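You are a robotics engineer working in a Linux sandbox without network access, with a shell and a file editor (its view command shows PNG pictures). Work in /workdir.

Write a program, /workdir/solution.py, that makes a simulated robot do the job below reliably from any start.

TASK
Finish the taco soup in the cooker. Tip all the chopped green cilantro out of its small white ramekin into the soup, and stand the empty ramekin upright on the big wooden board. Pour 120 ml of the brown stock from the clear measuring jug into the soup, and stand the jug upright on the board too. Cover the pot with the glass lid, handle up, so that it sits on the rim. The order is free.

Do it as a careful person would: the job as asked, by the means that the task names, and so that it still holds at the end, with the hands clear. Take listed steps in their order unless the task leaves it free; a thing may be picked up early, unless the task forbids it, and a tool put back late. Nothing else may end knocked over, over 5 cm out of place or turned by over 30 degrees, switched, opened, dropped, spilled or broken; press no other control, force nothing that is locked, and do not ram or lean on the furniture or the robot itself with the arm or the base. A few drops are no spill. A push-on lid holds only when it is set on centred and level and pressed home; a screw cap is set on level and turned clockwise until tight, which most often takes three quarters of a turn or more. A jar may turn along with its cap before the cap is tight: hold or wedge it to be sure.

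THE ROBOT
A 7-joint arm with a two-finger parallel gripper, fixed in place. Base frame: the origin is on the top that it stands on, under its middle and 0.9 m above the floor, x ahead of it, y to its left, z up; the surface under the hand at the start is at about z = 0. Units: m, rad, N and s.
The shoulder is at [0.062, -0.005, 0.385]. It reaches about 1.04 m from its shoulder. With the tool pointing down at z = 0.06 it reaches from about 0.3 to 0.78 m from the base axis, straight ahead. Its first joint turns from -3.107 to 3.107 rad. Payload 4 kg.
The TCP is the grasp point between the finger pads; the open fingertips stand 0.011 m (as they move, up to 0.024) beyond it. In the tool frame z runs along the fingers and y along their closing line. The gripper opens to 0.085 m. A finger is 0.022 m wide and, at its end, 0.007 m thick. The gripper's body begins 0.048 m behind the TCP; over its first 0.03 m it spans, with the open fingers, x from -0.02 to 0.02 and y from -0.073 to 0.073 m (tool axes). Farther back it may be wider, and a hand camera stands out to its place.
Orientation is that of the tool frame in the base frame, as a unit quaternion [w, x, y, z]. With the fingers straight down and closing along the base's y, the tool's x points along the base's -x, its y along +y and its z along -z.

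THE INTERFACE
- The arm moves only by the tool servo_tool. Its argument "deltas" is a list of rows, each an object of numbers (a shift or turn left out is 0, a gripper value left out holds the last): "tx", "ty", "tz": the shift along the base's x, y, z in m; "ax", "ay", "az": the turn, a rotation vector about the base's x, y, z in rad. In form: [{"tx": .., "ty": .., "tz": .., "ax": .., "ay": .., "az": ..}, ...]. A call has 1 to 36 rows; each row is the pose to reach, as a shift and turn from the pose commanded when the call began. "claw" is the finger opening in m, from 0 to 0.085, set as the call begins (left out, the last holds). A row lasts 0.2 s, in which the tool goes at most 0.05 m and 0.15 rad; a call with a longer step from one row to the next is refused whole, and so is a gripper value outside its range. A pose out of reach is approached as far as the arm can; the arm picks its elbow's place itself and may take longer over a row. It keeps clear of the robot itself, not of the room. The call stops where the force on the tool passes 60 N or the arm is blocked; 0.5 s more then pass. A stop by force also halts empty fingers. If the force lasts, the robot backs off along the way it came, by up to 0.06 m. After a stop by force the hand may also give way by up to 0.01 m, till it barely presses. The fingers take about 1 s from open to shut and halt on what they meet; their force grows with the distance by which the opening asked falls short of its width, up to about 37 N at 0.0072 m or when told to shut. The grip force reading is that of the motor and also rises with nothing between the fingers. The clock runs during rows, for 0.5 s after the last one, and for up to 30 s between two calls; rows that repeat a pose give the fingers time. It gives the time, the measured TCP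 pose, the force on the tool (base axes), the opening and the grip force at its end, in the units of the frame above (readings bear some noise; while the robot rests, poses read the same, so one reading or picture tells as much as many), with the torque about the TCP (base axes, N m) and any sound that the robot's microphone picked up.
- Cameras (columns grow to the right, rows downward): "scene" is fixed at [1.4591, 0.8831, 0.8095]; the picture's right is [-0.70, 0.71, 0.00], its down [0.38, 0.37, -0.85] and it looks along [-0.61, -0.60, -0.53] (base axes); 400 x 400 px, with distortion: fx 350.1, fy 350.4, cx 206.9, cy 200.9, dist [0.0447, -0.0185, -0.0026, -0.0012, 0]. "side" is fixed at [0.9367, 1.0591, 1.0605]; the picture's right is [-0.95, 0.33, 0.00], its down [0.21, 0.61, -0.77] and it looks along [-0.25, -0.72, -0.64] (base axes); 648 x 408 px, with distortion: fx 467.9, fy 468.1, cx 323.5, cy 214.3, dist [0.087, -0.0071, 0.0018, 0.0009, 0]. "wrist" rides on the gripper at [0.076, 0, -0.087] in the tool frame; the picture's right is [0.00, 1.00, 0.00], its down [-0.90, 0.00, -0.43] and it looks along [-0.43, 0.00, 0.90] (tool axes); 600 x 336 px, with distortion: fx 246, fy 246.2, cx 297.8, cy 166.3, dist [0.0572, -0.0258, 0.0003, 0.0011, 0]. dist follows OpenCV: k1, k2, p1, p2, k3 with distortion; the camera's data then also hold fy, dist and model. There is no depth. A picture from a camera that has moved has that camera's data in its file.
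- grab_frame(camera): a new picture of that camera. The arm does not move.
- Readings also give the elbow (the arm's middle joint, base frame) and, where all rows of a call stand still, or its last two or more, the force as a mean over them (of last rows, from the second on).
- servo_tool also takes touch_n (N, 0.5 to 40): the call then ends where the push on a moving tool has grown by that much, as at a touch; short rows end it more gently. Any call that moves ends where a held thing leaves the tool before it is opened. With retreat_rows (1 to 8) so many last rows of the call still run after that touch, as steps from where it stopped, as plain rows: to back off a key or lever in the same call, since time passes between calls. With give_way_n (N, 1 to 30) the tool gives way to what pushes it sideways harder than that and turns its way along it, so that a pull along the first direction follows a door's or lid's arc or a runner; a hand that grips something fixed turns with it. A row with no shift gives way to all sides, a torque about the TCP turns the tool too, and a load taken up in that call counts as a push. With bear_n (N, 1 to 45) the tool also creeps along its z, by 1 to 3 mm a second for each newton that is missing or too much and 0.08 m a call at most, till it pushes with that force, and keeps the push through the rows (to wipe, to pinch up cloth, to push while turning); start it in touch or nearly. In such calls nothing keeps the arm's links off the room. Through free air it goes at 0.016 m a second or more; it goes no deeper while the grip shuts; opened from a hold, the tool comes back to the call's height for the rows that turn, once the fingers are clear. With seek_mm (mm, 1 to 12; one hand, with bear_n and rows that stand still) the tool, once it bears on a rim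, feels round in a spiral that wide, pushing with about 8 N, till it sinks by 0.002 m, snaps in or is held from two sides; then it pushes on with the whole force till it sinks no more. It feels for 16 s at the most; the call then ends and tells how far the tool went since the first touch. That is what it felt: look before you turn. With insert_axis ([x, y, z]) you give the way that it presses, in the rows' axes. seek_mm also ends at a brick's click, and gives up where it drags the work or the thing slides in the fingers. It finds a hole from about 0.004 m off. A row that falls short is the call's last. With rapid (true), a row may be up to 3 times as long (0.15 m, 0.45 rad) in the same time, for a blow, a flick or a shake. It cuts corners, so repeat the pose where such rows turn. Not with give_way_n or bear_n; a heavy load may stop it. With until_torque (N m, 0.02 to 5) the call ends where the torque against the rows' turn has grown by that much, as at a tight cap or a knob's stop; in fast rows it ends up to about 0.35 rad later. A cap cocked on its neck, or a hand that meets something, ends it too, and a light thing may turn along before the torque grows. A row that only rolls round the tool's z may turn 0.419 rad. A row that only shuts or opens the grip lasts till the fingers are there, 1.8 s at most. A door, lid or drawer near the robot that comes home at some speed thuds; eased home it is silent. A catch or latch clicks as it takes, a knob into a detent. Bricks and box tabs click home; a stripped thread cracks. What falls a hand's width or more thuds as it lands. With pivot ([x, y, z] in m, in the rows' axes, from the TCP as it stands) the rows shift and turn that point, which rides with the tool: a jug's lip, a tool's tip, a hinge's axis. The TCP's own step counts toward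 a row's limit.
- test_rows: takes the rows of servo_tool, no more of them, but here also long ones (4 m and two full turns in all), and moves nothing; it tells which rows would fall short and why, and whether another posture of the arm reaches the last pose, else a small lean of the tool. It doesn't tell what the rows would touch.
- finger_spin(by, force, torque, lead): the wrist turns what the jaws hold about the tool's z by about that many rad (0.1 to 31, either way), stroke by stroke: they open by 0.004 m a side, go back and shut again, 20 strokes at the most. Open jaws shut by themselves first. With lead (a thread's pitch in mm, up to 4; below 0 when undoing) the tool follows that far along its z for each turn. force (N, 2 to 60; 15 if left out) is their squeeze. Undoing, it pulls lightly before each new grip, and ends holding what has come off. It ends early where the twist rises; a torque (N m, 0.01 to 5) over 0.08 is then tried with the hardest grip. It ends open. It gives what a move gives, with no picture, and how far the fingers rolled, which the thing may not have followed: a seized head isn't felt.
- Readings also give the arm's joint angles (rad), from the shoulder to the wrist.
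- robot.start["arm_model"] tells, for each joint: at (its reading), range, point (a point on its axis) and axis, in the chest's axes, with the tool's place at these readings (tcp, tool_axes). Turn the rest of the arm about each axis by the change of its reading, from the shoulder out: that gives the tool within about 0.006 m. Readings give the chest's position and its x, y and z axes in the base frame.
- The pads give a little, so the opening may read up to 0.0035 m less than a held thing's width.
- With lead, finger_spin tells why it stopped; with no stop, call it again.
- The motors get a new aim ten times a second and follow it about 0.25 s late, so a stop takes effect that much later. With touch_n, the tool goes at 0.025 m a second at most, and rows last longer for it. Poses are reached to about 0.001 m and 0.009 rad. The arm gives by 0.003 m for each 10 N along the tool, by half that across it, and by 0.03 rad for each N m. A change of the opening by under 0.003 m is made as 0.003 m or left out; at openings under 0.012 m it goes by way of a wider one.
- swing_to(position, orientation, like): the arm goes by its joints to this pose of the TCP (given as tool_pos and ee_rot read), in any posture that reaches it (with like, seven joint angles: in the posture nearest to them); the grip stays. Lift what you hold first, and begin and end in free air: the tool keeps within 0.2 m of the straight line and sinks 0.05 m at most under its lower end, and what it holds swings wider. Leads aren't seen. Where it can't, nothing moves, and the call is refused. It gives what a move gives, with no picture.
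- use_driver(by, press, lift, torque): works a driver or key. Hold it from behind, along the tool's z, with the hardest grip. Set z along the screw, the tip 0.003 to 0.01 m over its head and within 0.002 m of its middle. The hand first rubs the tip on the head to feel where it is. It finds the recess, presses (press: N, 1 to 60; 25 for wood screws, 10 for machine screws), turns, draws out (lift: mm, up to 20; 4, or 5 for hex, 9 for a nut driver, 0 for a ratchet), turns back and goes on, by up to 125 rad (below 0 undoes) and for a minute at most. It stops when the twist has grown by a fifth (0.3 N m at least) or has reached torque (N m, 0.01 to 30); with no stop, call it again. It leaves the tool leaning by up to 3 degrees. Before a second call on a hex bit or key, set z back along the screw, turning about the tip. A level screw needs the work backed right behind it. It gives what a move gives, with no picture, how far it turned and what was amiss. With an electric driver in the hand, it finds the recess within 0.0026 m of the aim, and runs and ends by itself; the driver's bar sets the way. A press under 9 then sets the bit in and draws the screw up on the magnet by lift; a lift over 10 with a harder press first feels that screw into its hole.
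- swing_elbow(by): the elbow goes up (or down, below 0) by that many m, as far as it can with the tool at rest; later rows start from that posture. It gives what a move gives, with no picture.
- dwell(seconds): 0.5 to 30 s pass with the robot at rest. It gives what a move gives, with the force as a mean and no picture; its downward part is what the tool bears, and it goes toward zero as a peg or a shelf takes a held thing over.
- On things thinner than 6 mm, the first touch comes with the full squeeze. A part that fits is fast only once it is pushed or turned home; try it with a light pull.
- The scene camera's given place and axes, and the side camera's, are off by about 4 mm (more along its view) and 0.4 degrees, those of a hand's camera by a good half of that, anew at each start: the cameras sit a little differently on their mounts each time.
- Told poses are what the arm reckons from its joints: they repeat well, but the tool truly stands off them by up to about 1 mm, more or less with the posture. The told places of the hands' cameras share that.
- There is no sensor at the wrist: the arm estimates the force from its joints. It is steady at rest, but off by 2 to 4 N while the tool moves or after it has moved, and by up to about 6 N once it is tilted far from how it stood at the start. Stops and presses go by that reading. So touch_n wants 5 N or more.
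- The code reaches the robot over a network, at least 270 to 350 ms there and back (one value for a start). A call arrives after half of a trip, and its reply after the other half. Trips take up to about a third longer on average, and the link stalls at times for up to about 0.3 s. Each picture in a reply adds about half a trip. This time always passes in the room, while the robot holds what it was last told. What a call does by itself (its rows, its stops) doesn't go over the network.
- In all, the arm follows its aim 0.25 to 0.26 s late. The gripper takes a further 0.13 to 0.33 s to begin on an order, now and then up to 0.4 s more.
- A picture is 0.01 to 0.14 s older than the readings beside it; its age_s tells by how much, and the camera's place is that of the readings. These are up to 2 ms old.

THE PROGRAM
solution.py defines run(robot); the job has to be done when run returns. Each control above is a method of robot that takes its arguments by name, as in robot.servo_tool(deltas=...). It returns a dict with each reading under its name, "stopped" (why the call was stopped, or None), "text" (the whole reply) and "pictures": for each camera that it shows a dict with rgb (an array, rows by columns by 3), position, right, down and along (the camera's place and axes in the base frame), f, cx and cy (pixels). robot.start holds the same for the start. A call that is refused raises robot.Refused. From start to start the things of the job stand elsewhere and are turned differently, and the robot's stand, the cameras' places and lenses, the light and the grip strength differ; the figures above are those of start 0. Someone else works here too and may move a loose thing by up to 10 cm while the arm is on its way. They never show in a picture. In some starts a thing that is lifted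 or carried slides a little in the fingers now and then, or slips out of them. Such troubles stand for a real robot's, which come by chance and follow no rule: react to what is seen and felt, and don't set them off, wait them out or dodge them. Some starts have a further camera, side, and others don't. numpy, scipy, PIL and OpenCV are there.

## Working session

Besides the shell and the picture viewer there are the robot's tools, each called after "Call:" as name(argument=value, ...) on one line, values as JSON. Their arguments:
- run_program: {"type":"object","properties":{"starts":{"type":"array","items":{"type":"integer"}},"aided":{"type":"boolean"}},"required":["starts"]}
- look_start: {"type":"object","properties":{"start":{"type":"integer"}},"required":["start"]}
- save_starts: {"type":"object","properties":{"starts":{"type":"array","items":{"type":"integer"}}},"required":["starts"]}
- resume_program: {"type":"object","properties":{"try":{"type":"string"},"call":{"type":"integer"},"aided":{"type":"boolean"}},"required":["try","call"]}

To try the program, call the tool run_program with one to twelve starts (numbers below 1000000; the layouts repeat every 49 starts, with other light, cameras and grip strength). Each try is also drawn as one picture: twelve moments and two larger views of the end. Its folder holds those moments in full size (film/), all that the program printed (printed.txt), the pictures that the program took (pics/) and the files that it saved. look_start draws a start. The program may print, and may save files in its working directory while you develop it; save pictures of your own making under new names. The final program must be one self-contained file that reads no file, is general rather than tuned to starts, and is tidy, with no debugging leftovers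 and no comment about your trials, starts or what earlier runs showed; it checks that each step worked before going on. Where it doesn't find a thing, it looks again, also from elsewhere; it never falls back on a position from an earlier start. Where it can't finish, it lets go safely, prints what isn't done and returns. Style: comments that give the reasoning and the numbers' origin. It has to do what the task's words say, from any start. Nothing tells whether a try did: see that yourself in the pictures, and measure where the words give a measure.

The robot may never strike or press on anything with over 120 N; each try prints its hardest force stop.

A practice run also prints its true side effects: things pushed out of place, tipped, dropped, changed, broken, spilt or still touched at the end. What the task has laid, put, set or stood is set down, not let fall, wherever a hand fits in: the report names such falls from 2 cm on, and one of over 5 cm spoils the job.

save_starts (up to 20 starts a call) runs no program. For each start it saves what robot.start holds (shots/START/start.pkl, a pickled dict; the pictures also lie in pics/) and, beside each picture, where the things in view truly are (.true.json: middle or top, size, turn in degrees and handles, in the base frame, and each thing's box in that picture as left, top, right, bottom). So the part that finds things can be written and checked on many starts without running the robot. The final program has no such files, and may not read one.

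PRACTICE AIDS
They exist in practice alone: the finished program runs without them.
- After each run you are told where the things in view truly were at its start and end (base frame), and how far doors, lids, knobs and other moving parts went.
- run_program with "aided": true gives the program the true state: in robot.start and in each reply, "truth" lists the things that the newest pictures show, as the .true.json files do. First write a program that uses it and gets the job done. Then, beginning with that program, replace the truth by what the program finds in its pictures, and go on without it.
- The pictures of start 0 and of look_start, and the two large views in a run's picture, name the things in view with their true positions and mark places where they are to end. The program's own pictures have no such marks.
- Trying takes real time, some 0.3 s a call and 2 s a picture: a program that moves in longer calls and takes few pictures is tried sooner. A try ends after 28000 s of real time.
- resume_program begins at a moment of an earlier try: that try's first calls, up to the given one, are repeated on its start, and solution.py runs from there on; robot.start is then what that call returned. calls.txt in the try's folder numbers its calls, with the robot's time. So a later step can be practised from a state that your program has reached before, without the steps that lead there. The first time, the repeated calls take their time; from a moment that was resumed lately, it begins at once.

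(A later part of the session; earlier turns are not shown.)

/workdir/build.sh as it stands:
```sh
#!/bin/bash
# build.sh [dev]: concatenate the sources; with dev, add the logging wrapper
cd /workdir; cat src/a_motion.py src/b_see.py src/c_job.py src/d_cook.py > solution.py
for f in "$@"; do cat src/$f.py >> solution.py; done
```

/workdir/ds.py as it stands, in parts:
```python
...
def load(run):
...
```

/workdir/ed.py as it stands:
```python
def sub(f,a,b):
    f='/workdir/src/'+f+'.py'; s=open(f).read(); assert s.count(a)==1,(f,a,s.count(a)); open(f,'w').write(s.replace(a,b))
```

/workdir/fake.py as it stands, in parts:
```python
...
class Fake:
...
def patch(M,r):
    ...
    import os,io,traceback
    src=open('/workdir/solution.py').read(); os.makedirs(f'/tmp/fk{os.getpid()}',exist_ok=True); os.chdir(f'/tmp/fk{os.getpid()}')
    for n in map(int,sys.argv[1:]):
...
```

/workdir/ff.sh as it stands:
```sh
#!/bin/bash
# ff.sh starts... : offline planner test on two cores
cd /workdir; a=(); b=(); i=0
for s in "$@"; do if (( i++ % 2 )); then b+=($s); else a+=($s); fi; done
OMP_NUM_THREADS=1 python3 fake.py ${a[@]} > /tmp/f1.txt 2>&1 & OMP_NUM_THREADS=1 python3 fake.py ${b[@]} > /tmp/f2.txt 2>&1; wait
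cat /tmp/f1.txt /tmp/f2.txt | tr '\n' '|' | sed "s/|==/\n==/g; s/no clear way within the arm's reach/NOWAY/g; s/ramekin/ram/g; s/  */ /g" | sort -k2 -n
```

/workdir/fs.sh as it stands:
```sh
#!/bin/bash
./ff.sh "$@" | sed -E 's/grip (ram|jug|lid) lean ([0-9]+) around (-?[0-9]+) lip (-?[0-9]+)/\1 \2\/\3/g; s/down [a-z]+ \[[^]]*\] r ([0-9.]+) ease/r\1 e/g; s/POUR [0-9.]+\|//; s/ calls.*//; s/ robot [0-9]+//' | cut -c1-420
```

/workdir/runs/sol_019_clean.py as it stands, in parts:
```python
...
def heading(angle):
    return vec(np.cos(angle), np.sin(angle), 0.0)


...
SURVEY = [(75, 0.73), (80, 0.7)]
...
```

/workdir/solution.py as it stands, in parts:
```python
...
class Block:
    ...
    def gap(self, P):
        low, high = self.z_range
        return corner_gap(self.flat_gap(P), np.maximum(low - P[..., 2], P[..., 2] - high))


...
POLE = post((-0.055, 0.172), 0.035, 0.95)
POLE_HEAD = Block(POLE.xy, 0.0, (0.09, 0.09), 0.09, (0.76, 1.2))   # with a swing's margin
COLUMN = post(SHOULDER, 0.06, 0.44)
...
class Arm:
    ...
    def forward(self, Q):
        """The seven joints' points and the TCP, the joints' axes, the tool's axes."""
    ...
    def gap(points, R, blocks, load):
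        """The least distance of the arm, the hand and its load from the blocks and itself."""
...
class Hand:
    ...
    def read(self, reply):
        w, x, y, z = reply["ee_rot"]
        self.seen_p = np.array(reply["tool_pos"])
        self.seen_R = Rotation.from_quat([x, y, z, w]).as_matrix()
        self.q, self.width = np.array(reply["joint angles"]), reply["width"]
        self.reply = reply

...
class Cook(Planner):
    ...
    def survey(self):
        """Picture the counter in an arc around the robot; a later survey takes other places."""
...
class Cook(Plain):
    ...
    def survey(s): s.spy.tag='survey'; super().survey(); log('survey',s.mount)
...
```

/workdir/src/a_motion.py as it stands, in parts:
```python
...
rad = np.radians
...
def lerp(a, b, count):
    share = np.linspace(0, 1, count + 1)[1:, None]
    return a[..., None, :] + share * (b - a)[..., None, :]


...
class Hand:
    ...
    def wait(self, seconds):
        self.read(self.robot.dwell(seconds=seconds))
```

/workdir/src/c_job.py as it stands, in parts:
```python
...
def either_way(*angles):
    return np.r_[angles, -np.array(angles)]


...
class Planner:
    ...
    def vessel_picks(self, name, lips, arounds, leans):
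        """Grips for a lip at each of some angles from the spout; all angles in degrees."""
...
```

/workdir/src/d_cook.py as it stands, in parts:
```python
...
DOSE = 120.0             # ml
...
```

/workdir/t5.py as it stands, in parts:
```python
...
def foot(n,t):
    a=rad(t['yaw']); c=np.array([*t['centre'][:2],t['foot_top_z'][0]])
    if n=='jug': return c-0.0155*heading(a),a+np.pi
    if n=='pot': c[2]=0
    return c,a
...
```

```bash
cd /workdir; cat > t51.py <<'EOF'
import sys,os; sys.argv=sys.argv[:1]
from fake import *
np.set_printoptions(precision=2,suppress=True,linewidth=170)
src=open('/workdir/solution.py').read(); os.chdir('/tmp')
for n in (3015,2020):
    M={}; exec(compile(src,'solution.py','exec'),M)
    r=Fake(n,M); patch(M,r); sw=r.swing_to
    def swing(position,orientation,like):
        Q=M['lerp'](r.q[0],np.array(like),40); P,_,R=r.arm.forward(Q)
        g=r.arm.gap(P,R,[],np.zeros((40,0,4)))
        print(n,'from',r.q[0],'to',np.array(like),'gap %.3f at %d'%(g.min(),g.argmin()),'tcp',np.array(position),'elbow',P[-1,3],'pole %.3f'%min(M['POLE_HEAD'].gap(P[:,3]).min(),9))
        return sw(position,orientation,like)
    r.swing_to=swing
    c=M['Cook'](r); c.survey()
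EOF
python3 t51.py; python3 - <<'EOF'
import json,glob
for r in ('runs/021_start3015','runs/020_start3015','runs/019_start2020'):
    print(r,[json.load(open(f))['position'] for f in sorted(glob.glob(r+'/pics/*_wrist.json'))[:10]])
EOF
```

```text
3015 from [-1.597  0.147  0.07   1.506 -0.01   1.487 -1.477] to [-2.221 -0.414 -0.403  1.769 -0.463  1.112  0.467] gap 0.026 at 23 tcp [ 0.124 -0.359  0.59 ] elbow [0.159 0.14  0.769] pole 0.081
3015 from [-2.221 -0.414 -0.403  1.769 -0.463  1.112  0.467] to [-1.945 -0.369 -0.463  1.742 -0.744  1.321  0.987] gap 0.023 at 39 tcp [ 0.318 -0.263  0.59 ] elbow [0.111 0.146 0.776] pole 0.078
3015 from [-1.945 -0.369 -0.463  1.742 -0.744  1.321  0.987] to [-1.945  0.2    0.     1.2    0.     1.74   0.987] gap 0.019 at 5 tcp [-0.083 -0.367  0.541] elbow [ 0.024 -0.076  0.797] pole 0.074
3015 from [-1.945  0.2    0.     1.2    0.     1.74   0.987] to [ 0.464 -0.405  0.47   1.768  0.049  1.041  0.204] gap 0.008 at 25 tcp [ 0.425 -0.038  0.59 ] elbow [-0.083 -0.078  0.772] pole 0.063
3015 from [ 0.464 -0.405  0.47   1.768  0.049  1.041  0.204] to [ 0.672 -0.373  0.007  1.788 -0.023  1.021  0.039] gap 0.065 at 39 tcp [0.338 0.226 0.59 ] elbow [-0.057 -0.1    0.776] pole 0.163
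3015 from [ 0.672 -0.373  0.007  1.788 -0.023  1.021  0.039] to [ 1.374 -0.38   0.002  1.792 -0.018  1.024  0.028] gap 0.043 at 39 tcp [0.124 0.349 0.59 ] elbow [ 0.035 -0.154  0.775] pole 0.184
2020 from [-2.347 -0.634 -1.515  1.48  -0.641  1.677 -2.374] to [-2.221 -0.414 -0.404  1.769 -0.462  1.111  0.466] gap 0.071 at 39 tcp [ 0.124 -0.359  0.59 ] elbow [0.159 0.14  0.769] pole 0.126
2020 from [-2.221 -0.414 -0.404  1.769 -0.462  1.111  0.466] to [-1.945 -0.369 -0.464  1.742 -0.744  1.321  0.986] gap 0.023 at 39 tcp [ 0.318 -0.263  0.59 ] elbow [0.111 0.146 0.776] pole 0.078
2020 from [-1.945 -0.369 -0.464  1.742 -0.744  1.321  0.986] to [-1.945  0.2    0.     1.2    0.     1.74   0.986] gap 0.019 at 5 tcp [-0.083 -0.367  0.541] elbow [ 0.024 -0.076  0.797] pole 0.074
2020 from [-1.945  0.2    0.     1.2    0.     1.74   0.986] to [ 0.463 -0.404  0.471  1.769  0.048  1.041  0.204] gap 0.008 at 25 tcp [ 0.425 -0.038  0.59 ] elbow [-0.083 -0.078  0.773] pole 0.063
2020 from [ 0.463 -0.404  0.471  1.769  0.048  1.041  0.204] to [ 0.672 -0.373  0.008  1.789 -0.023  1.021  0.039] gap 0.065 at 39 tcp [0.338 0.226 0.59 ] elbow [-0.057 -0.1    0.777] pole 0.162
2020 from [ 0.672 -0.373  0.008  1.789 -0.023  1.021  0.039] to [ 1.374 -0.38   0.003  1.792 -0.018  1.024  0.029] gap 0.043 at 39 tcp [0.124 0.349 0.59 ] elbow [ 0.035 -0.154  0.775] pole 0.184
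runs/021_start3015 [[-0.0462, -0.3745, 0.553], [0.1244, -0.3608, 0.7048], [0.3195, -0.264, 0.7048], [0.1237, -0.361, 0.7051], [0.3193, -0.2642, 0.705], [0.4253, -0.0382, 0.7047], [0.3378, 0.2265, 0.7045], [0.1237, 0.3502, 0.7047], [0.0074, -0.8196, 0.3686], [0.0256, -0.2508, 0.3597]]
runs/020_start3015 [[-0.0462, -0.3745, 0.553], [0.1248, -0.3607, 0.7047], [0.3193, -0.2643, 0.7044], [0.4256, -0.0379, 0.7054], [0.3378, 0.2277, 0.7053], [0.1241, 0.3503, 0.7047], [0.0071, -0.8198, 0.3681], [0.0264, -0.2505, 0.3598], [0.0242, -0.2595, 0.3601], [0.228, -0.3115, 0.1669]]
runs/019_start2020 [[0.3844, -0.0242, 0.5267], [0.1252, -0.3611, 0.7045], [0.3205, -0.2642, 0.705], [0.1245, -0.3611, 0.7046], [0.32, -0.2642, 0.7047], [0.4262, -0.0376, 0.7047], [0.3396, 0.2263, 0.7046], [0.1254, 0.3503, 0.7052], [0.8677, 0.039, 0.3686], [0.403, 0.05, 0.3593]]
```

```bash
cd /workdir; python3 - <<'EOF'
from ed import sub
sub('a_motion','''(0.09, 0.09), 0.09, (0.76, 1.2))''','''(0.1, 0.1), 0.1, (0.76, 1.2))''')
sub('a_motion','''        """Go by the joints, if the way is clear of the room, which the robot does not check."""
        points, _, axes = self.arm.forward(lerp(self.q, q, 16))
        if self.arm.gap(points, axes, blocks, np.zeros((16, 0, 4))).min() < 0:
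            return False
''','''        """Go by the joints, if the way is clear of the room, which the robot does not check.
        An arm that is already inside some margin may leave it."""
        points, _, axes = self.arm.forward(np.linspace(self.q, q, 32))
        gaps = self.arm.gap(points, axes, blocks, np.zeros((32, 0, 4)))
        if gaps.min() < min(0, gaps[0] - 0.005):
            return False
''')
sub('d_cook','''SURVEY = [(75, 0.73), (80, 0.7)]
''','''SURVEY = [(75, 0.73), (82, 0.71)]      # the steeper view keeps the elbow off the pole
''')
sub('b_see','''    # Calibrated on known amounts: the lower edge shows 1.1 mm too low on the pale counter and
    # 0.4 mm too high on the wood.
''','''    # Calibrated on known amounts: the lower edge shows 0.9 mm too low on the pale counter and
    # 0.2 mm too high on the wood.
''')
sub('b_see','(0.0004 if jug.foot[2] else -0.0011)','(0.0002 if jug.foot[2] else -0.0009)')
sub('d_cook','''# The jug's calibration: what stays in it (ml) when it is tipped sideways by so many degrees.
STAYS, TILTS = [70, 110, 150, 190, 230], [81.4, 78.5, 76.0, 73.6, 71.3]
''','''# What stays in the jug (ml) when the hand tips it sideways by so many degrees: the volume of
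# its bore up to 3 mm over the lip, where the flow dies down, with 1.6 degrees lost in the pads.
STAYS, TILTS = [70, 110, 150, 190, 230], [80.8, 77.75, 75.15, 72.8, 70.5]
''')
sub('d_cook','''        """Briskly up to where the stock nears the lip, then slowly, and wait for it to stop."""
''','''        """Briskly up to where the stock nears the lip, then slowly, and wait for it to stop:
        the last millimetres over the lip only trickle."""
''')
sub('d_cook','self.hand.wait(6.0)','self.hand.wait(20.0)')
sub('d_cook','''        if not amounts:     # the tilt alone doses to about 6 ml, which is as good as a reading
''','''        if not amounts:     # the tilt alone doses to about 4 ml, which is as good as a reading
''')
sub('d_cook','''        short = DOSE - self.poured
        if short < 12 or len(self.tilts) > 3:
            return 0.0
        # The same tilt again gives 6 ml more, and each further degree 16 ml. A lot is missing
        # only if the jug has shifted in the fingers, which a new grip mends by itself.
        return self.tilts[-1] + rad(np.interp(short, [12, 22, 40, 50], [0, 0.6, 0.6, 0]))
''','''        if self.poured > DOSE - 10 or len(self.tilts) > 3:
            return 0.0
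        # A jug that has shifted in the fingers tips less, which a new grip mends by itself at
        # the same tilt. If that was not it, go on in steps of 0.4 degrees, which give 6 ml.
        return self.tilts[-1] + rad(0.4) * (len(self.tilts) > 1)
''')
sub('d_cook','''            # The pinch is opposite the lip, so that the pads take the load square on.
            picks = self.vessel_picks("jug", either_way(50, 70, 90, 110, 130), [180],
                                      [1, 12, 22, 30])
''','''            # The pinch is opposite the lip, so that the pads take the load square on. It always
            # leans: upright pads hold the curved wall more stiffly, which would alter the dose.
            picks = self.vessel_picks("jug", either_way(50, 70, 90, 110, 130), [180], [12, 22, 30])
''')
sub('d_cook','''      # 20 ml is three times what a reading is off by
''','''      # 15 ml is over three times what a reading is off by
''')
sub('d_cook','abs(cook.poured - DOSE) < 20','abs(cook.poured - DOSE) < 15')
EOF
awk 'length>100{print FILENAME":"FNR": "length}' src/a_motion.py src/b_see.py src/c_job.py src/d_cook.py
./build.sh dev; python3 t51.py
```

```text
3015 from [-1.597  0.147  0.07   1.506 -0.01   1.487 -1.477] to [-2.221 -0.414 -0.403  1.769 -0.463  1.112  0.467] gap 0.016 at 23 tcp [ 0.124 -0.359  0.59 ] elbow [0.159 0.14  0.769] pole 0.071
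3015 from [-2.221 -0.414 -0.403  1.769 -0.463  1.112  0.467] to [-1.76  -0.086 -0.762  1.493 -0.33   1.191  0.502] gap 0.009 at 27 tcp [ 0.384 -0.301  0.589] elbow [0.061 0.041 0.803] pole 0.064
3015 from [-1.76  -0.086 -0.762  1.493 -0.33   1.191  0.502] to [-0.025 -0.105 -0.002  1.536 -0.015  1.127  0.026] gap 0.010 at 15 tcp [ 0.498 -0.005  0.589] elbow [ 0.016 -0.004  0.803] pole 0.065
3015 from [-0.025 -0.105 -0.002  1.536 -0.015  1.127  0.026] to [ 0.672 -0.373  0.007  1.788 -0.023  1.021  0.039] gap 0.035 at 2 tcp [0.338 0.226 0.59 ] elbow [-0.057 -0.1    0.776] pole 0.090
3015 from [ 0.672 -0.373  0.007  1.788 -0.023  1.021  0.039] to [ 0.905 -0.329 -0.039  1.765 -0.445  1.14   0.695] gap 0.036 at 39 tcp [0.158 0.346 0.59 ] elbow [-0.02  -0.111  0.783] pole 0.172
2020 from [-2.347 -0.634 -1.515  1.48  -0.641  1.677 -2.374] to [-2.221 -0.414 -0.404  1.769 -0.462  1.111  0.466] gap 0.061 at 39 tcp [ 0.124 -0.359  0.59 ] elbow [0.159 0.14  0.769] pole 0.116
2020 from [-2.221 -0.414 -0.404  1.769 -0.462  1.111  0.466] to [-1.76  -0.085 -0.763  1.493 -0.33   1.19   0.501] gap 0.009 at 27 tcp [ 0.384 -0.301  0.589] elbow [0.06  0.041 0.804] pole 0.064
2020 from [-1.76  -0.085 -0.763  1.493 -0.33   1.19   0.501] to [-0.026 -0.105 -0.002  1.536 -0.015  1.127  0.026] gap 0.010 at 15 tcp [ 0.498 -0.005  0.589] elbow [ 0.016 -0.004  0.803] pole 0.065
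2020 from [-0.026 -0.105 -0.002  1.536 -0.015  1.127  0.026] to [ 0.672 -0.373  0.008  1.789 -0.023  1.021  0.039] gap 0.034 at 2 tcp [0.338 0.226 0.59 ] elbow [-0.057 -0.1    0.777] pole 0.089
2020 from [ 0.672 -0.373  0.008  1.789 -0.023  1.021  0.039] to [ 0.905 -0.329 -0.039  1.765 -0.445  1.14   0.695] gap 0.036 at 39 tcp [0.158 0.346 0.59 ] elbow [-0.02  -0.111  0.783] pole 0.172
```

```bash
cd /workdir; python3 - <<'EOF'
from ed import sub
sub('d_cook','BASE + 0.55 * heading(a), SURVEY','BASE + 0.58 * heading(a), SURVEY')
EOF
./build.sh dev; python3 t51.py | head -5 | cut -c 50-; timeout 570 ./fs.sh $(seq 0 48) > /tmp/all.txt; sed 's/|Poured about 120 ml of stock, by the level in the jug//; s/ cpu.*worst/ w/' /tmp/all.txt | cut -c1-150
```

```text
487 -1.477] to [-2.221 -0.338 -0.48   1.726 -0.411  1.054  0.396] gap 0.020 at 25 tcp [ 0.13  -0.389  0.59 ] elbow [0.141 0.117 0.781] pole 0.075
054  0.396] to [-1.672  0.018 -0.809  1.426 -0.19   1.154  0.372] gap 0.015 at 19 tcp [ 0.407 -0.321  0.589] elbow [ 0.052 -0.003  0.805] pole 0.070
154  0.372] to [ 0.385 -0.256  0.054  1.72   0.381  1.066 -0.582] gap 0.005 at 22 tcp [0.455 0.028 0.59 ] elbow [-0.037 -0.045  0.792] pole 0.060
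066 -0.582] to [ 1.084 -0.265  0.051  1.725  0.382  1.071 -0.586] gap 0.039 at 39 tcp [0.341 0.273 0.59 ] elbow [ 0.013 -0.1    0.791] pole 0.120
071 -0.586] to [ 2.199 -0.388  0.452  1.764  0.428  1.068 -0.402] gap 0.039 at 2 tcp [0.13  0.379 0.59 ] elbow [ 0.157 -0.123  0.775] pole 0.183
== 0|ram 45/126|r0.93 e 1.00|DRAW jug|jug 42/-131|jug 30/-178|r0.90 e 0.67|lid 10/-158|r0.57 e 0.96| w 0.36
== 1|ram 45/-156|r0.56 e 1.00|jug 22/178|r0.53 e 0.87|DRAW lid|lid 32/23|lid 20/22|r0.78 e 1.00| w 0.31
== 2|ram 45/126|r0.92 e 1.00|DRAW jug|jug 30/133|jug 13/179|r0.85 e 1.00|lid 10/53|r0.57 e 0.90| w 0.32
== 3|ram 45/-156|r0.59 e 0.93|jug 30/178|r0.52 e 1.00|DRAW lid|lid 44/-8|lid 20/7|r0.78 e 0.97| w 0.26
== 4|ram 45/126|r0.93 e 1.00|jug 22/-178|r0.92 e 0.62|lid 1/38|r0.57 e 0.92| w 0.36
== 5|ram 45/-126|r0.58 e 0.67|jug 22/178|r0.51 e 1.00|DRAW lid|lid 44/-22|lid 10/-8|r0.74 e 0.96| w 0.18
== 6|ram 45/126|r0.92 e 0.98|DRAW jug|jug 30/93|jug 30/-178|r0.90 e 0.68|lid 1/128|r0.57 e 0.92| w 0.36
== 7|ram 45/-126|r0.56 e 0.73|jug 13/179|r0.53 e 0.85|DRAW lid|lid 44/-22|lid 10/-8|r0.71 e 0.96| w 0.22
== 8|ram 45/-156|r0.59 e 1.00|jug 22/178|r0.55 e 0.94|DRAW lid|lid 44/-83|lid 20/-128|r0.78 e 0.97| w 0.30
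== 9|ram 45/-156|r0.58 e 0.42|jug 22/178|r0.55 e 1.00|DRAW lid|lid 32/23|lid 20/22|r0.78 e 1.00| w 0.25
== 10|ram 45/-156|r0.56 e 0.96|jug 22/178|r0.49 e 1.00|DRAW lid|lid 32/-8|lid 20/22|r0.78 e 1.00| w 0.31
== 11|ram 45/-156|r0.57 e 1.00|jug 22/178|r0.51 e 1.00|DRAW lid|lid 32/-8|lid 20/22|r0.78 e 1.00| w 0.32
== 12|ram 45/126|r0.92 e 1.00|jug 30/-178|r0.90 e 0.74|lid 10/68|r0.57 e 0.94| w 0.37
== 13|ram 45/126|r0.93 e 0.90|DRAW jug|jug 42/111|jug 30/-178|r0.90 e 0.67|lid 1/128|r0.57 e 0.92| w 0.34
== 14|ram 45/-126|r0.58 e 1.00|jug 22/178|r0.51 e 1.00|DRAW lid|lid 32/-98|lid 10/-128|r0.74 e 0.95| w 0.18
== 15|ram 45/-156|r0.55 e 1.00|jug 30/178|r0.60 e 1.00|DRAW lid|lid 44/-8|lid 28/38|r0.82 e 1.00| w 0.27
== 16|ram 45/126|r0.93 e 0.86|DRAW jug|jug 42/59|jug 30/-178|r0.90 e 0.71|lid 10/22|r0.57 e 0.96| w 0.36
== 17|ram 45/-156|r0.61 e 0.72|jug 22/178|r0.54 e 1.00|DRAW lid|lid 54/-173|lid 20/-158|r0.78 e 1.00| w 0.12
== 18|ram 45/-126|r0.57 e 0.75|jug 13/179|r0.51 e 1.00|DRAW lid|lid 32/23|lid 10/22|r0.71 e 0.96| w 0.27
== 19|ram 45/156|r0.90 e 0.61|jug 13/179|r0.80 e 1.00|lid 10/-98|r0.57 e 0.75| w 0.32
== 20|ram 45/126|r0.93 e 1.00|jug 22/178|r0.80 e 0.89|lid 1/-112|r0.57 e 0.92| w 0.32
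== 21|ram 45/-156|r0.55 e 1.00|jug 22/178|r0.53 e 1.00|lid 20/-173|r0.78 e 0.96| w 0.32
== 22|ram 45/-156|r0.56 e 1.00|jug 22/178|r0.51 e 0.91|DRAW lid|lid 44/-8|lid 20/7|r0.78 e 0.97| w 0.30
== 23|ram 45/-126|r0.57 e 0.82|jug 22/178|r0.53 e 1.00|DRAW lid|lid 44/-98|lid 10/-83|r0.71 e 0.93| w 0.27
== 24|ram 45/126|r0.92 e 0.72|DRAW jug|jug 42/-139|jug 13/179|r0.80 e 1.00|lid 10/-83|r0.57 e 0.71| w 0.32
== 25|ram 45/-156|r0.59 e 0.97|jug 13/179|r0.58 e 0.81|DRAW lid|lid 44/7|lid 10/-8|r0.71 e 0.96| w 0.29
== 26|ram 45/-156|r0.55 e 1.00|jug 22/-178|r0.47 e 1.00|DRAW lid|lid 32/-83|lid 20/-128|r0.78 e 0.97| w 0.24
== 27|ram 45/156|r0.62 e 0.98|jug 30/178|r0.56 e 0.99|DRAW lid|lid 32/-8|lid 28/38|r0.82 e 0.97| w 0.32
== 28|ram 45/-156|r0.59 e 0.66|jug 22/178|r0.52 e 0.90|DRAW lid|lid 32/-98|lid 10/-112|r0.74 e 0.94| w 0.18
== 29|ram 45/-126|r0.56 e 0.60|jug 13/179|r0.61 e 0.96|DRAW lid|lid 32/-173|lid 10/-158|r0.64 e 0.96| w 0.22
== 30|ram 45/126|r0.92 e 1.00|jug 22/178|r0.84 e 0.90|lid 10/98|r0.57 e 0.71| w 0.32
== 31|ram 45/-156|r0.55 e 0.96|jug 22/178|r0.58 e 0.99|DRAW lid|lid 32/8|lid 20/-8|r0.78 e 1.00| w 0.32
== 32|ram 60/-159|r0.56 e 0.94|jug 30/178|r0.53 e 0.66|DRAW lid|lid 44/98|lid 36/22|r0.86 e 0.72| w 0.14
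== 33|ram 45/126|r0.91 e 0.64|DRAW jug|jug 42/99|jug 13/179|r0.81 e 0.98|lid 10/98|r0.57 e 0.85| w 0.30
== 34|ram 45/-126|r0.56 e 0.94|jug 13/179|r0.56 e 1.00|DRAW lid|lid 20/-22|lid 10/-8|r0.64 e 0.96| w 0.23
== 35|ram 45/126|r0.92 e 0.63|jug 22/178|r0.78 e 0.93|lid 10/38|r0.57 e 0.96| w 0.29
== 36|ram 45/-156|r0.57 e 0.94|jug 22/178|r0.53 e 1.00|DRAW lid|lid 20/172|lid 10/-173|r0.74 e 0.96| w 0.18
== 37|ram 45/126|r0.92 e 1.00|jug 22/178|r0.85 e 0.94|lid 1/68|r0.57 e 0.90| w 0.32
== 38|ram 45/156|r0.62 e 0.74|jug 22/178|r0.53 e 1.00|DRAW lid|lid 32/8|lid 10/22|r0.74 e 0.96| w 0.18
== 39|ram 45/-156|r0.54 e 1.00|jug 22/178|r0.51 e 1.00|DRAW lid|lid 32/8|lid 10/8|r0.74 e 0.96| w 0.18
== 40|ram 45/126|r0.92 e 0.60|DRAW jug|jug 42/131|jug 13/179|r0.85 e 1.00|lid 10/-8|r0.57 e 0.96| w 0.28
== 41|ram 45/126|r0.92 e 0.57|DRAW jug|jug 42/-131|jug 30/-178|r0.90 e 0.70|lid 10/98|r0.57 e 0.66| w 0.27
== 42|ram 45/-126|r0.57 e 0.74|jug 13/179|r0.51 e 0.92|DRAW lid|lid 20/-83|lid 10/-112|r0.71 e 0.94| w 0.27
== 43|ram 45/126|r0.93 e 1.00|DRAW jug|jug 42/-119|jug 13/179|r0.79 e 1.00|lid 20/98|r0.57 e 0.93| w 0.12
== 44|ram 45/-156|r0.56 e 0.92|jug 13/-179|r0.58 e 0.94|DRAW lid|lid 20/-8|lid 10/8|r0.74 e 0.96| w 0.18
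== 45|ram 45/126|r0.92 e 1.00|jug 30/178|r0.85 e 1.00|lid 10/22|r0.57 e 0.96| w 0.41
== 46|ram 45/126|r0.93 e 1.00|DRAW jug|jug 42/111|jug 30/-178|r0.90 e 0.67|lid 1/-142|r0.57 e 0.92| w 0.36
== 47|ram 45/-156|r0.58 e 1.00|jug 22/178|r0.57 e 0.77|DRAW lid|lid 20/172|lid 20/172|r0.78 e 1.00| w 0.34
== 48|ram 45/156|r0.62 e 0.92|jug 30/178|r0.55 e 0.98|DRAW lid|lid 20/128|lid 28/-142|r0.82 e 1.00| w 0.32
```

```bash
cd /workdir && cat build.sh && ./build.sh && python3 -m py_compile solution.py && wc solution.py && awk 'length>100' solution.py | wc -l && ls runs | tail -20
```

```text
#!/bin/bash
# build.sh [dev]: concatenate the sources; with dev, add the logging wrapper
cd /workdir; cat src/a_motion.py src/b_see.py src/c_job.py src/d_cook.py > solution.py
for f in "$@"; do cat src/$f.py >> solution.py; done
 1560  9619 75254 solution.py
0
020_start3015
020_start3020
020_start3023
020_start3025
020_start3029
020_start3033
021_start2015
021_start2038
021_start2990
021_start2996
021_start3012
021_start3014
021_start3015
021_start3020
021_start3023
021_start3025
021_start3029
021_start3033
sol_018_dev.py
sol_019_clean.py
```

```bash
cd /workdir && cat src/d_cook.py
```

```text
# ---------------------------------------------------------------------- the job

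BASE = SHOULDER * [1, 1, 0]
DOSE = 120.0             # ml
ROUNDS = 8               # of looking and acting, for each step
HERB_TILT = rad(160)
# What stays in the jug (ml) when the hand tips it sideways by so many degrees: the volume of
# its bore up to 3 mm over the lip, where the flow dies down, with 1.6 degrees lost in the pads.
STAYS, TILTS = [70, 110, 150, 190, 230], [80.8, 77.75, 75.15, 72.8, 70.5]
# Close views: the height aimed at, the least score that counts as seen, and elevations
# (degrees) with distances, best first.
CLOSE = {"pot": (0.19, 0.35, [(90, 0.36), (78, 0.36), (102, 0.36), (65, 0.36), (115, 0.36)]),
         "lid": (0.04, 0.35, [(85, 0.33), (72, 0.33), (60, 0.33)]),
         "jug": (0.06, 0.6, [(88, 0.3), (76, 0.3), (65, 0.3)]),
         "ramekin": (0.04, 0.8, [(85, 0.28), (72, 0.28), (60, 0.28)])}
SURVEY = [(75, 0.73), (82, 0.71)]      # the steeper view keeps the elbow off the pole
WIDE = [(85, 0.55), (72, 0.55), (60, 0.55)]
LOW = [(152, 0.25), (152, 0.3), (145, 0.27), (145, 0.22)]
ALL_ROUND = rad(np.arange(0, 360, 15))
FINE = 0.0025            # a pixel of a wide view, on the counter


def apart(yaws, yaw, degrees):
    """The headings that differ from one by more than an angle."""
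    return yaws[abs(wrap(yaws - yaw)) > rad(degrees)]


class Cook(Planner):
    def __init__(self, robot):
        super().__init__(Hand(robot))
        self.held = self.grip = self.state = None
        self.mount, self.overview = (), []
        self.tips = self.seatings = self.alarms = 0
        self.full, self.tilts = [], []     # readings of the untouched stock; finished pours
        self.poured = None                 # ml, if the level has been read since the last pour
        self.pouring = False               # whether any stock may have left the jug

    # .................................................................... moving

    def rise(self):
        """Take the empty hand up to where it may swing; most of the way there will do."""
        hand = self.hand
        try:
            if hand.p[2] < SWING_Z - 0.01:
                hand.move(within_reach(np.r_[hand.p[:2], SWING_Z, 0, 0], np.zeros(3), hand.R)[:3])
        except Trouble:
            if hand.p[2] < SWING_Z - 0.1:
                raise

    def enter(self, plans):
        """Swing to the start of the best plan that the robot accepts. Failing that, go by way
        of the plain posture, hand down and elbow up, and turn that toward the goal."""
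        hand = self.hand
        self.rise()
        plans = plans.best(8, each="family")
        for azimuth in (None, hand.q[0], (hand.q[0] + plans.first[0, 0]) / 2, plans.first[0, 0]):
            if azimuth is not None:
                q = np.array([azimuth, 0.2, 0.0, 1.2, 0.0, 1.74, hand.q[6]])
                points, _, axes = hand.arm.forward(q[None])
                hand.swing(points[0, 7], axes[0], q, self.blocks())
            for i in range(len(plans)):
                plan = plans.take([i])
                self.grip, self.state = (plan.grip_p[0], plan.grip_R[0]), plan.high[0]
                if hand.swing(*tool_pose(self.state, *self.grip), plan.first[0], self.blocks()):
                    return plan.note(Q=hand.q[None], state=plan.high, ease=np.ones(1),
                                     weight=np.zeros(1))
        raise Trouble("the arm finds no way to the starting posture")

    def carry(self, *goals, **options):
        """Move the gripped thing (or its stand-in, with the hand empty) through the goals."""
        ends = [self.state, *goals]
        path = np.vstack([between(a, b, fine=2) for a, b in zip(ends, ends[1:])])
        self.state = goals[-1]
        arrived = self.hand.follow(*tool_pose(path, *self.grip), **options)
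        if self.held and not self.holding():
            raise Trouble(f"the {self.held} has left the fingers")
        return arrived

    def holding(self):
        low, high = WIDTHS[self.held]
        return low < self.hand.width < high

    def take(self, name, picks, errand, least_ease=0.0):
        """Go for the best of the picks that the errand (a function that takes plans further)
        can be run with, look once more from the standoff, and grip."""
        plans = errand(self.plan_reach(picks, name))
        if plans.ease.max() < least_ease:
            raise NoWay(f"only a cramped way with the {name}")
        plan = self.enter(plans)
        try:
            plan = errand(self.plan_reach(plan, name)).best(1)
        except NoWay:
            raise Trouble("the swing ended in a posture that does not suit the plan") from None
        self.carry(plan.top[0], plan.near[0])
        shift = self.last_look(name)
        self.hand.jaws(OPENING[name])
        if not self.carry(plan.near[0] + shift, plan.low[0] + shift, touch_n=12):
            raise Trouble(f"the fingers met the {name} on the way in")
        self.hand.jaws(0.0)
        self.held, self.hand.trail = name, []
        if not self.holding():
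            raise Trouble(f"the jaws shut to {self.hand.width:.3f} m, which is not the {name}")
        return plan

    def lift_off(self, plan):
        """Lift by a centimetre, from where a poor grip does no harm."""
        if norm((plan.out - plan.low)[0, :2]) > 0:
            self.carry(plan.out[0], speed=0.015)
        self.hand.trail = [(self.hand.p, self.hand.R)]
        self.carry(raised(plan.out[0], 0.008), speed=0.005)

    def let_go(self):
        """Open, and draw the fingers off the wall upward, or off the bar along themselves."""
        hand, name, self.held = self.hand, self.held, None
        hand.jaws(OPENING[name])
        hand.back_off(STANDOFF * (hand.R[:, 2] / hand.R[2, 2] if name == "lid" else UP))

    def set_down(self, plan, *by_way_of):
        """Lower gently, the lid by touch all the way: hard braking makes the shoulder sag."""
        down = plan.down[0]
        self.carry(*by_way_of)
        if self.held == "lid":
            self.check_pot()
        else:
            self.carry(raised(down, FEEL), speed=0.025)
        if self.carry(raised(down, -0.014), touch_n=8):
            raise Trouble(f"the {self.held} finds nothing to stand on")
        self.let_go()

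    def recover(self):
        """After trouble: take what is still held back the way it came, set it down, and get
        the hand clear. If that way is barred, lower it by touch where it is."""
        hand = self.hand
        if not self.held:
            hand.back_off(STANDOFF * UP)
            return
        try:
            if self.holding() and hand.trail:
                p, R = hand.trail[0]
                way = [pose for pose in hand.trail[::-1] if pose[0][2] > p[2] + FEEL]
                if way:
                    hand.follow(*zip(*way), speed=0.03)
                hand.move(p - 0.012 * UP, R, touch_n=8)
        except Trouble:
            if self.holding():
                hand.move(hand.p * [1, 1, 0], touch_n=8)
        finally:
            self.let_go()

    # ................................................................... looking

    def aim(self, target, views, yaws=ALL_ROUND):
        """A picture of a point, with open jaws, from the first view (elevation in degrees,
        distance) that the arm manages with ease at one of the headings."""
        yaw, rank = grid(yaws, np.arange(len(views)))
        elevation, distance = np.array(views)[rank].T
        goal = vec(*target, yaw, 0.0)
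        grips = camera_grips(rad(elevation), distance)
        plans = self.start_plans(goal, grips, 0.3 * rank, view=goal)
        for column in ("view", "high"):
            plans = plans.go_to(column, self.blocks(), loaded=False)
        plan = self.enter(plans)
        if self.hand.width < OPEN - 0.002:
            self.hand.jaws(OPEN)
        if not np.allclose(plan.view, plan.high):
            self.carry(plan.view[0])
        return self.hand.look()

    def look_at(self, *where):
        return View(self.aim(*where), *self.mount)

    def survey(self):
        """Picture the counter in an arc around the robot; a later survey takes other places."""
        azimuths = rad(np.arange(-100, 101, 40) if self.overview else np.arange(-80, 81, 40))
        azimuths = azimuths[::-1] if self.hand.p[1] > 0 else azimuths
        pictures = [self.aim(BASE + 0.58 * heading(a), SURVEY, a + rad([0, -10, 10]))
                    for a in azimuths]
        self.mount = calibrate(pictures)
        self.overview = [View(picture, *self.mount) for picture in pictures]

    def likely(self, name):
        """The places in the survey that may be a thing, the likeliest first."""
        def free(thing):
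            taken = self.blocks(name, "lid", "jug", "ramekin") + [PLATE]
            return (norm(thing.foot - BASE) < 1.25
                    and min(block.flat_gap(thing.foot) for block in taken) > 0.02)

        found = filter(free, matches(name, self.overview, BASE + [0.4, 0, 0], 1.05))
        return [self.resting(thing) for thing in islice(found, 4)]

    def resting(self, thing):
        """The thing at the height of the board, if it is over that."""
        return Thing(thing.foot + BOARD_Z * UP * self.over_board(thing, 0.0), thing.yaw)

    def over_board(self, thing, margin=0.04):
        return "board" in self.things and self.board().flat_gap(thing.foot) < -margin

    def board(self):
        return Block(*self.things["board"], BOARD[:2], 0.0, (-1, BOARD_Z))

    def guesses(self, name):
        last = self.things[name]
        yield last
        yield from (thing for thing in self.likely(name) if norm(thing.foot - last.foot) > 0.03)
        self.survey()
        yield from self.likely(name)

    def study(self, name):
        """A close view of a thing, which brings its pose up to date. Each place that it may be
        at is seen from two sides before the next is tried."""
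        height, enough, views = CLOSE[name]
        for guess in self.guesses(name):
            yaws = ALL_ROUND
            for _ in range(2):
                try:
                    view = self.look_at(guess.foot + height * UP, views, yaws)
                except NoWay:
                    break
                found, shown = search(name, view, guess)
                if shown < enough:
                    yaws = apart(yaws, self.state[3], 50)
                    continue
                self.things[name], off = found, norm(found.foot - guess.foot)
                if off < 0.04:
                    return view
                guess = found
        raise Trouble(f"the {name} is nowhere to be seen")

    def last_look(self, name):
        """From the standoff: the shift that the grip needs, as long as the thing hasn't moved."""
        old = self.things[name]
        new, shown = recognise(name, View(self.hand.look(), *self.mount), old)
        turned = name == "lid" and abs(new.yaw - old.yaw) > 0.06
        if shown < 0.7 * CLOSE[name][1] or norm(new.foot - old.foot) > 0.009 or turned:
            raise Trouble(f"the {name} is no longer where it was")
        return np.r_[0.7 * (new.foot - old.foot), 0, 0]

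    def check_pot(self):
        """With a load over the pot: is its rim where it was? Half of it shows past the load,
        for a score of 0.25 or more. After two alarms, it is this view that is in doubt."""
        old = self.things["pot"]
        new, shown = recognise("pot", View(self.hand.look(), *self.mount, SHUT_FINGERS), old)
        if (shown < 0.15 or norm(new.foot - old.foot) > 0.012) and self.alarms < 2:
            self.alarms += 1
            raise Trouble("the pot is no longer where it was")

    def pinpoint_pot(self):
        """A second view with the camera rolled half a turn: in the mean its errors cancel."""
        self.study("pot")
        first, (height, enough, views) = self.things["pot"], CLOSE["pot"]
        with suppress(NoWay):
            yaws = apart(ALL_ROUND, self.state[3], 125)
            view = self.look_at(first.foot + height * UP, views, yaws)
            second, shown = recognise("pot", view, first)
            if shown > enough:
                self.things["pot"] = Thing(*[(a + b) / 2 for a, b in zip(first, second)])

    def measure(self):
        """Readings of the stock in the standing jug in ml: from three sides, or five if they
        differ, with neither its handle nor another thing in the line of sight to its foot."""
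        jug, amounts = self.things["jug"], []
        yaws = apart(ALL_ROUND, jug.yaw + np.pi, 30)
        sight = jug.foot + lerp(0.05 * heading(yaws), 0.25 * heading(yaws) + 0.14 * UP, 10)
        yaws = yaws[np.min([b.gap(sight) for b in self.blocks("jug")], (0, 2)) > 0.015]
        while len(yaws) and len(amounts) < (5 if amounts and np.ptp(amounts) > 12 else 3):
            try:
                view = self.look_at(jug.foot + 0.05 * UP, LOW, yaws)
            except NoWay:
                break
            yaws = apart(yaws, self.state[3], 10)
            amount, shown = stock_in(view, jug)
            if shown > 0.45:
                amounts.append(amount)
        return amounts

    def wide_views(self, middle):
        """Two views of a place, the second turned to show what the fingers hide in the first."""
        views = [self.look_at(middle, WIDE)]
        with suppress(NoWay):
            views.append(self.look_at(middle, WIDE, apart(ALL_ROUND, self.state[3], 35)))
        return views

    def shows(self, colour, views, P):
        """Where a colour shows in all the views that see a point; the survey fills the rest."""
        fresh = np.fmin.reduce([view.sample(colour, view.pixels(P)) for view in views])
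        total, seen = overhead(self.overview, colour, P)
        return np.where(np.isfinite(fresh), fresh, total / np.maximum(seen, 1)) > 0.7

    def free_spots(self, name):
        """Places on bare wood with room for a vessel, and a cost for each: the less room, the
        nearer to a crumb and the farther from the middle of the arm's range, the more."""
        board, foot = self.things["board"], VESSELS[name].foot
        views = self.wide_views(board.foot)
        board = next(matches("board", self.overview + views, board.foot, 0.12), board)
        self.things["board"] = board
        P = cells(board.foot + BOARD_Z * UP, 0.38, FINE)
        own = norm(P - self.things[name].foot) < 0.075
        bare = (self.shows("brown", views, P) | own) & (self.board().flat_gap(P) < 0.005)
        room, clean = (FINE * ndimage.distance_transform_edt(free) - foot
                       for free in (bare, self.shows("even", views, P) | own))
        for block in self.blocks(name) + [PLATE]:
            room = np.minimum(room, block.flat_gap(P) - foot - 0.02)
        P, room, clean = (a[::2, ::2][room[::2, ::2] > 0.006] for a in (P, room, clean))
        if not len(P):
            raise Trouble("no free place on the board")
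        far = abs(norm(P - BASE) - 0.55)
        cost = (15 * np.maximum(0.035 - room, 0) + 0.6 * ramp(clean, 0.008, 0.0)
                + 0.5 * far + 6 * np.maximum(far - 0.28, 0))
        if name == "ramekin" and not self.over_board(self.things["jug"]):
            # Leave a good place for the jug, which is 7 mm wider and needs room for the hand.
            for_jug = np.flatnonzero(room > 0.013)[::5]
            crowding = np.maximum(0.135 - cdist(P, P[for_jug]), 0)
            cost += np.min(cost[for_jug] + 45 * crowding, 1, initial=9.0)
        left, keep = np.argsort(cost), []
        while len(left) and len(keep) < 30:
            keep.append(left[0])
            left = left[norm(P[left] - P[left[0]]) > 0.025]
        return P[keep], cost[keep] - cost.min()

    def free_ways(self, name, outline):
        """Ways to draw a thing with this outline to within 0.7 m of the shoulder, and a cost for
        each: the nearer it passes to loose things or to the counter's edge, the more."""
        foot = self.things[name].foot
        reach, swerve = grid([0.6, 0.64, 0.68], rad(np.arange(-15, 16, 1.5)))
        ways = BASE + reach[:, None] * heading(bearing(foot - BASE) + swerve) - foot
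        middle = foot + ways.mean(0)
        P = cells(middle, 0.38, FINE)
        labels, _ = ndimage.label(~self.shows("pale", self.wide_views(middle), P))
        vast = np.bincount(labels.ravel())[labels] * FINE ** 2 > 0.03     # the floor, the board
        loose = P[(labels > 0) & ~vast & (outline.flat_gap(P) > 0.006)][::3]
        passing = [outline.flat_gap(loose - steps[:, None]).min(initial=1.0)
                   for steps in lerp(0 * ways, ways, 10)]
        inland = cdist(foot + ways, P[(labels > 0) & vast][::9]).min(1, initial=1.0)
        costs = (60 * np.clip(0.02 - np.array(passing), 0, 0.04)
                 + 30 * np.maximum(0.11 - inland, 0) + norm(ways))
        best = np.argsort(costs)[:8]
        return ways[best], costs[best]

    # .................................................................. errands

    def far_out(self, name):
        """Whether a thing could be drawn nearer, which is better than a cramped plan."""
        foot = self.things[name].foot
        return name != "ramekin" and foot[2] == 0 and norm(foot - BASE) > 0.7

    def draw_nearer(self, name, picks, outline, hover):
        """Draw a thing that is too far out for a sound grip toward the robot, hovering just over
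        the counter as far as the shoulder bears it."""
        if not self.far_out(name):
            raise Trouble(f"the arm finds no way to carry the {name}")
        foot, yaw = self.things[name]
        ways, blocks = self.free_ways(name, outline), self.blocks(name) + [self.board()]
        plan = self.take(name, picks(), lambda plans: self.plan_draw(plans, *ways, blocks))
        low, down = plan.low[0], plan.down[0]
        self.carry(raised(low + 0.15 * (down - low), hover), raised(down, hover), speed=0.015)
        self.carry(raised(down, -0.004), touch_n=8)
        self.let_go()
        self.things[name] = Thing(foot + (down - low)[:3], yaw)

    def tip_and_stand(self, name, picks, spots, tilt, tip):
        """Take a vessel, tip it over the soup (unless the tilt is 0), and stand it on the board."""
        vessel = VESSELS[name]

        def errand(plans):
            plans = self.plan_lift(plans, name, CLEAR_Z + vessel.height)
            plans = self.plan_tip(plans, name, tilt) if tilt else plans
            return self.plan_stand(plans, name, *spots)

        plan = self.take(name, picks, errand, 0.3 * self.far_out(name))
        self.lift_off(plan)
        way = [plan.passing[0], plan.up[0]]
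        if tilt:
            self.carry(*way, plan.over[0])
            self.check_pot()
            trail, states = list(self.hand.trail), vessel.tipping(plan.over[0], tilt)
            tip(states)
            self.carry(*states[-2::-1], plan.over[0])
            self.hand.trail, way = trail, []
        self.set_down(plan, *way, plan.above[0])
        yaw = self.things[name].yaw + plan.down[0, 3] - plan.low[0, 3]
        self.things[name] = Thing(vessel.foot_of(plan.down[0]), yaw)

    def shake_out(self, states):
        self.carry(*states, spin_speed=0.1)
        jolt = states[-1] + [0, 0, 0.02, 0, -0.1]
        self.carry(jolt, states[-1], jolt, states[-1], speed=0.048, spin_speed=0.145)
        self.tips += 1

    def pour(self, states):
        """Briskly up to where the stock nears the lip, then slowly, and wait for it to stop:
        the last millimetres over the lip only trickle."""
        self.carry(*states[:-1], spin_speed=0.1)
        self.pouring, self.poured = True, None
        self.carry(states[-1], spin_speed=0.018)
        self.hand.wait(20.0)
        self.tilts.append(states[-1][4])

    def next_tilt(self, amounts):
        """The tilt for the next pour, given the stock that shows now; 0 for none."""
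        if not self.pouring:
            self.full += amounts
        if not self.full:
            return 0.0
        if not self.tilts:
            return rad(np.interp(np.median(self.full) - DOSE, STAYS, TILTS))
        if not amounts:     # the tilt alone doses to about 4 ml, which is as good as a reading
            return 0.0
        self.poured = np.median(self.full) - np.median(amounts)
        if self.poured > DOSE - 10 or len(self.tilts) > 3:
            return 0.0
        # A jug that has shifted in the fingers tips less, which a new grip mends by itself at
        # the same tilt. If that was not it, go on in steps of 0.4 degrees, which give 6 ml.
        return self.tilts[-1] + rad(0.4) * (len(self.tilts) > 1)

    def move_lid(self):
        carry_z = SEAT_Z + 0.025 if on_pot(self.things["lid"]) else LID_CARRY_Z

        def errand(plans):
            return self.plan_cover(self.plan_lift(plans, "lid", carry_z), carry_z)

        far = self.far_out("lid")
        picks = self.lid_picks([1, 10, 20] if far else [1, 10, 20, 28, 36])
        plan = self.take("lid", picks, errand, 0.3 * far)
        self.lift_off(plan)
        self.set_down(plan, plan.passing[0], plan.up[0], plan.above[0])
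        self.things["lid"] = Thing(plan.down[0, :3], plan.down[0, 3])
        self.seatings += 1

    # .................................................................... steps
    # Each one looks first, gives True if it sees its work done, and otherwise acts.

    def find_things(self):
        self.survey()
        for name in ("pot", "board", "ramekin", "jug", "lid"):
            found = self.likely(name)
            if not found:
                raise Trouble(f"the {name} is nowhere to be seen")
            self.things[name] = found[0]
        for name in ("lid", "jug"):
            self.study(name)
        return True

    def add_cilantro(self):
        # A full ramekin shows 3700 square mm. Single bits may cling to its floor for good, so
        # it is tipped again for three of them or more, and after that only for seven.
        left = cilantro_in(self.study("ramekin"), self.things["ramekin"])
        empty = left < (100 if self.tips < 2 else 260)
        if empty and self.over_board(self.things["ramekin"]):
            return True
        self.study("pot")
        spots = self.free_spots("ramekin")
        picks = self.vessel_picks("ramekin", np.arange(0, 360, 30), either_way(90, 120, 150),
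                                  [45, 52, 60])
        self.tip_and_stand("ramekin", picks, spots, 0 if empty else HERB_TILT, self.shake_out)
        return False

    def add_stock(self):
        self.study("jug")
        tilt, jug = self.next_tilt(self.measure()), self.things["jug"]
        if not tilt and self.over_board(jug):
            if not self.tilts:
                raise Trouble("the stock's level does not show")
            return True
        self.study("pot")
        spots = self.free_spots("jug")
        try:
            # The pinch is opposite the lip, so that the pads take the load square on. It always
            # leans: upright pads hold the curved wall more stiffly, which would alter the dose.
            picks = self.vessel_picks("jug", either_way(50, 70, 90, 110, 130), [180], [12, 22, 30])
            self.tip_and_stand("jug", picks, spots, tilt, self.pour)
        except NoWay:
            arounds, leans = either_way(55, 75, 95, 115, 135), [1, 15, 30, 42, 52]
            self.draw_nearer("jug", lambda: self.vessel_picks("jug", [0], arounds, leans),
                             post(jug.foot, 0.06, 0.0), 0.002)
        return False

    def cover_pot(self):
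        if not on_pot(self.things["lid"]):
            self.pinpoint_pot()
        view = self.study("lid")
        lid = self.things["lid"]
        if on_pot(lid):
            pot, shown = search("pot", view, self.things["pot"])
            if shown < CLOSE["pot"][1]:
                raise Trouble("the pot's rim does not show around the lid")
            self.things["pot"] = pot
            if norm((lid.foot - pot.foot)[:2]) < (0.003 if self.seatings < 3 else 0.005):
                return True
        try:
            self.move_lid()
        except NoWay:
            self.draw_nearer("lid", lambda: self.lid_picks([20, 32, 44, 54]),
                             Block(*lid, LID[:2], 0.09, None), 0.012)
        return False

    def achieve(self, step):
        """Repeat a step until it sees its work done, recovering from each trouble."""
        for _ in range(ROUNDS):
            try:
                if step():
                    return True
            except (Trouble, self.hand.robot.Refused) as trouble:
                print(f"{step.__name__}: {trouble}")
                self.recover()
        return False


def run(robot):
    cook = Cook(robot)
    undone = {cook.add_cilantro: "the cilantro tipped in and its ramekin stood on the board",
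              cook.add_stock: f"{DOSE:.0f} ml of stock poured in and the jug stood on the board",
              cook.cover_pot: "the lid seated on the pot"}
    try:
        if cook.achieve(cook.find_things):
            for step in list(undone):
                if cook.achieve(step):
                    del undone[step]
        cook.rise()
    except (Trouble, robot.Refused) as trouble:
        print(f"Giving up: {trouble}")
    for what in undone.values():
        print(f"Not done: {what}")
    if cook.poured is not None:      # 15 ml is over three times what a reading is off by
        verdict = "Poured" if abs(cook.poured - DOSE) < 15 else "Not done as asked, having poured"
        print(f"{verdict} about {cook.poured:.0f} ml of stock, by the level in the jug")
```

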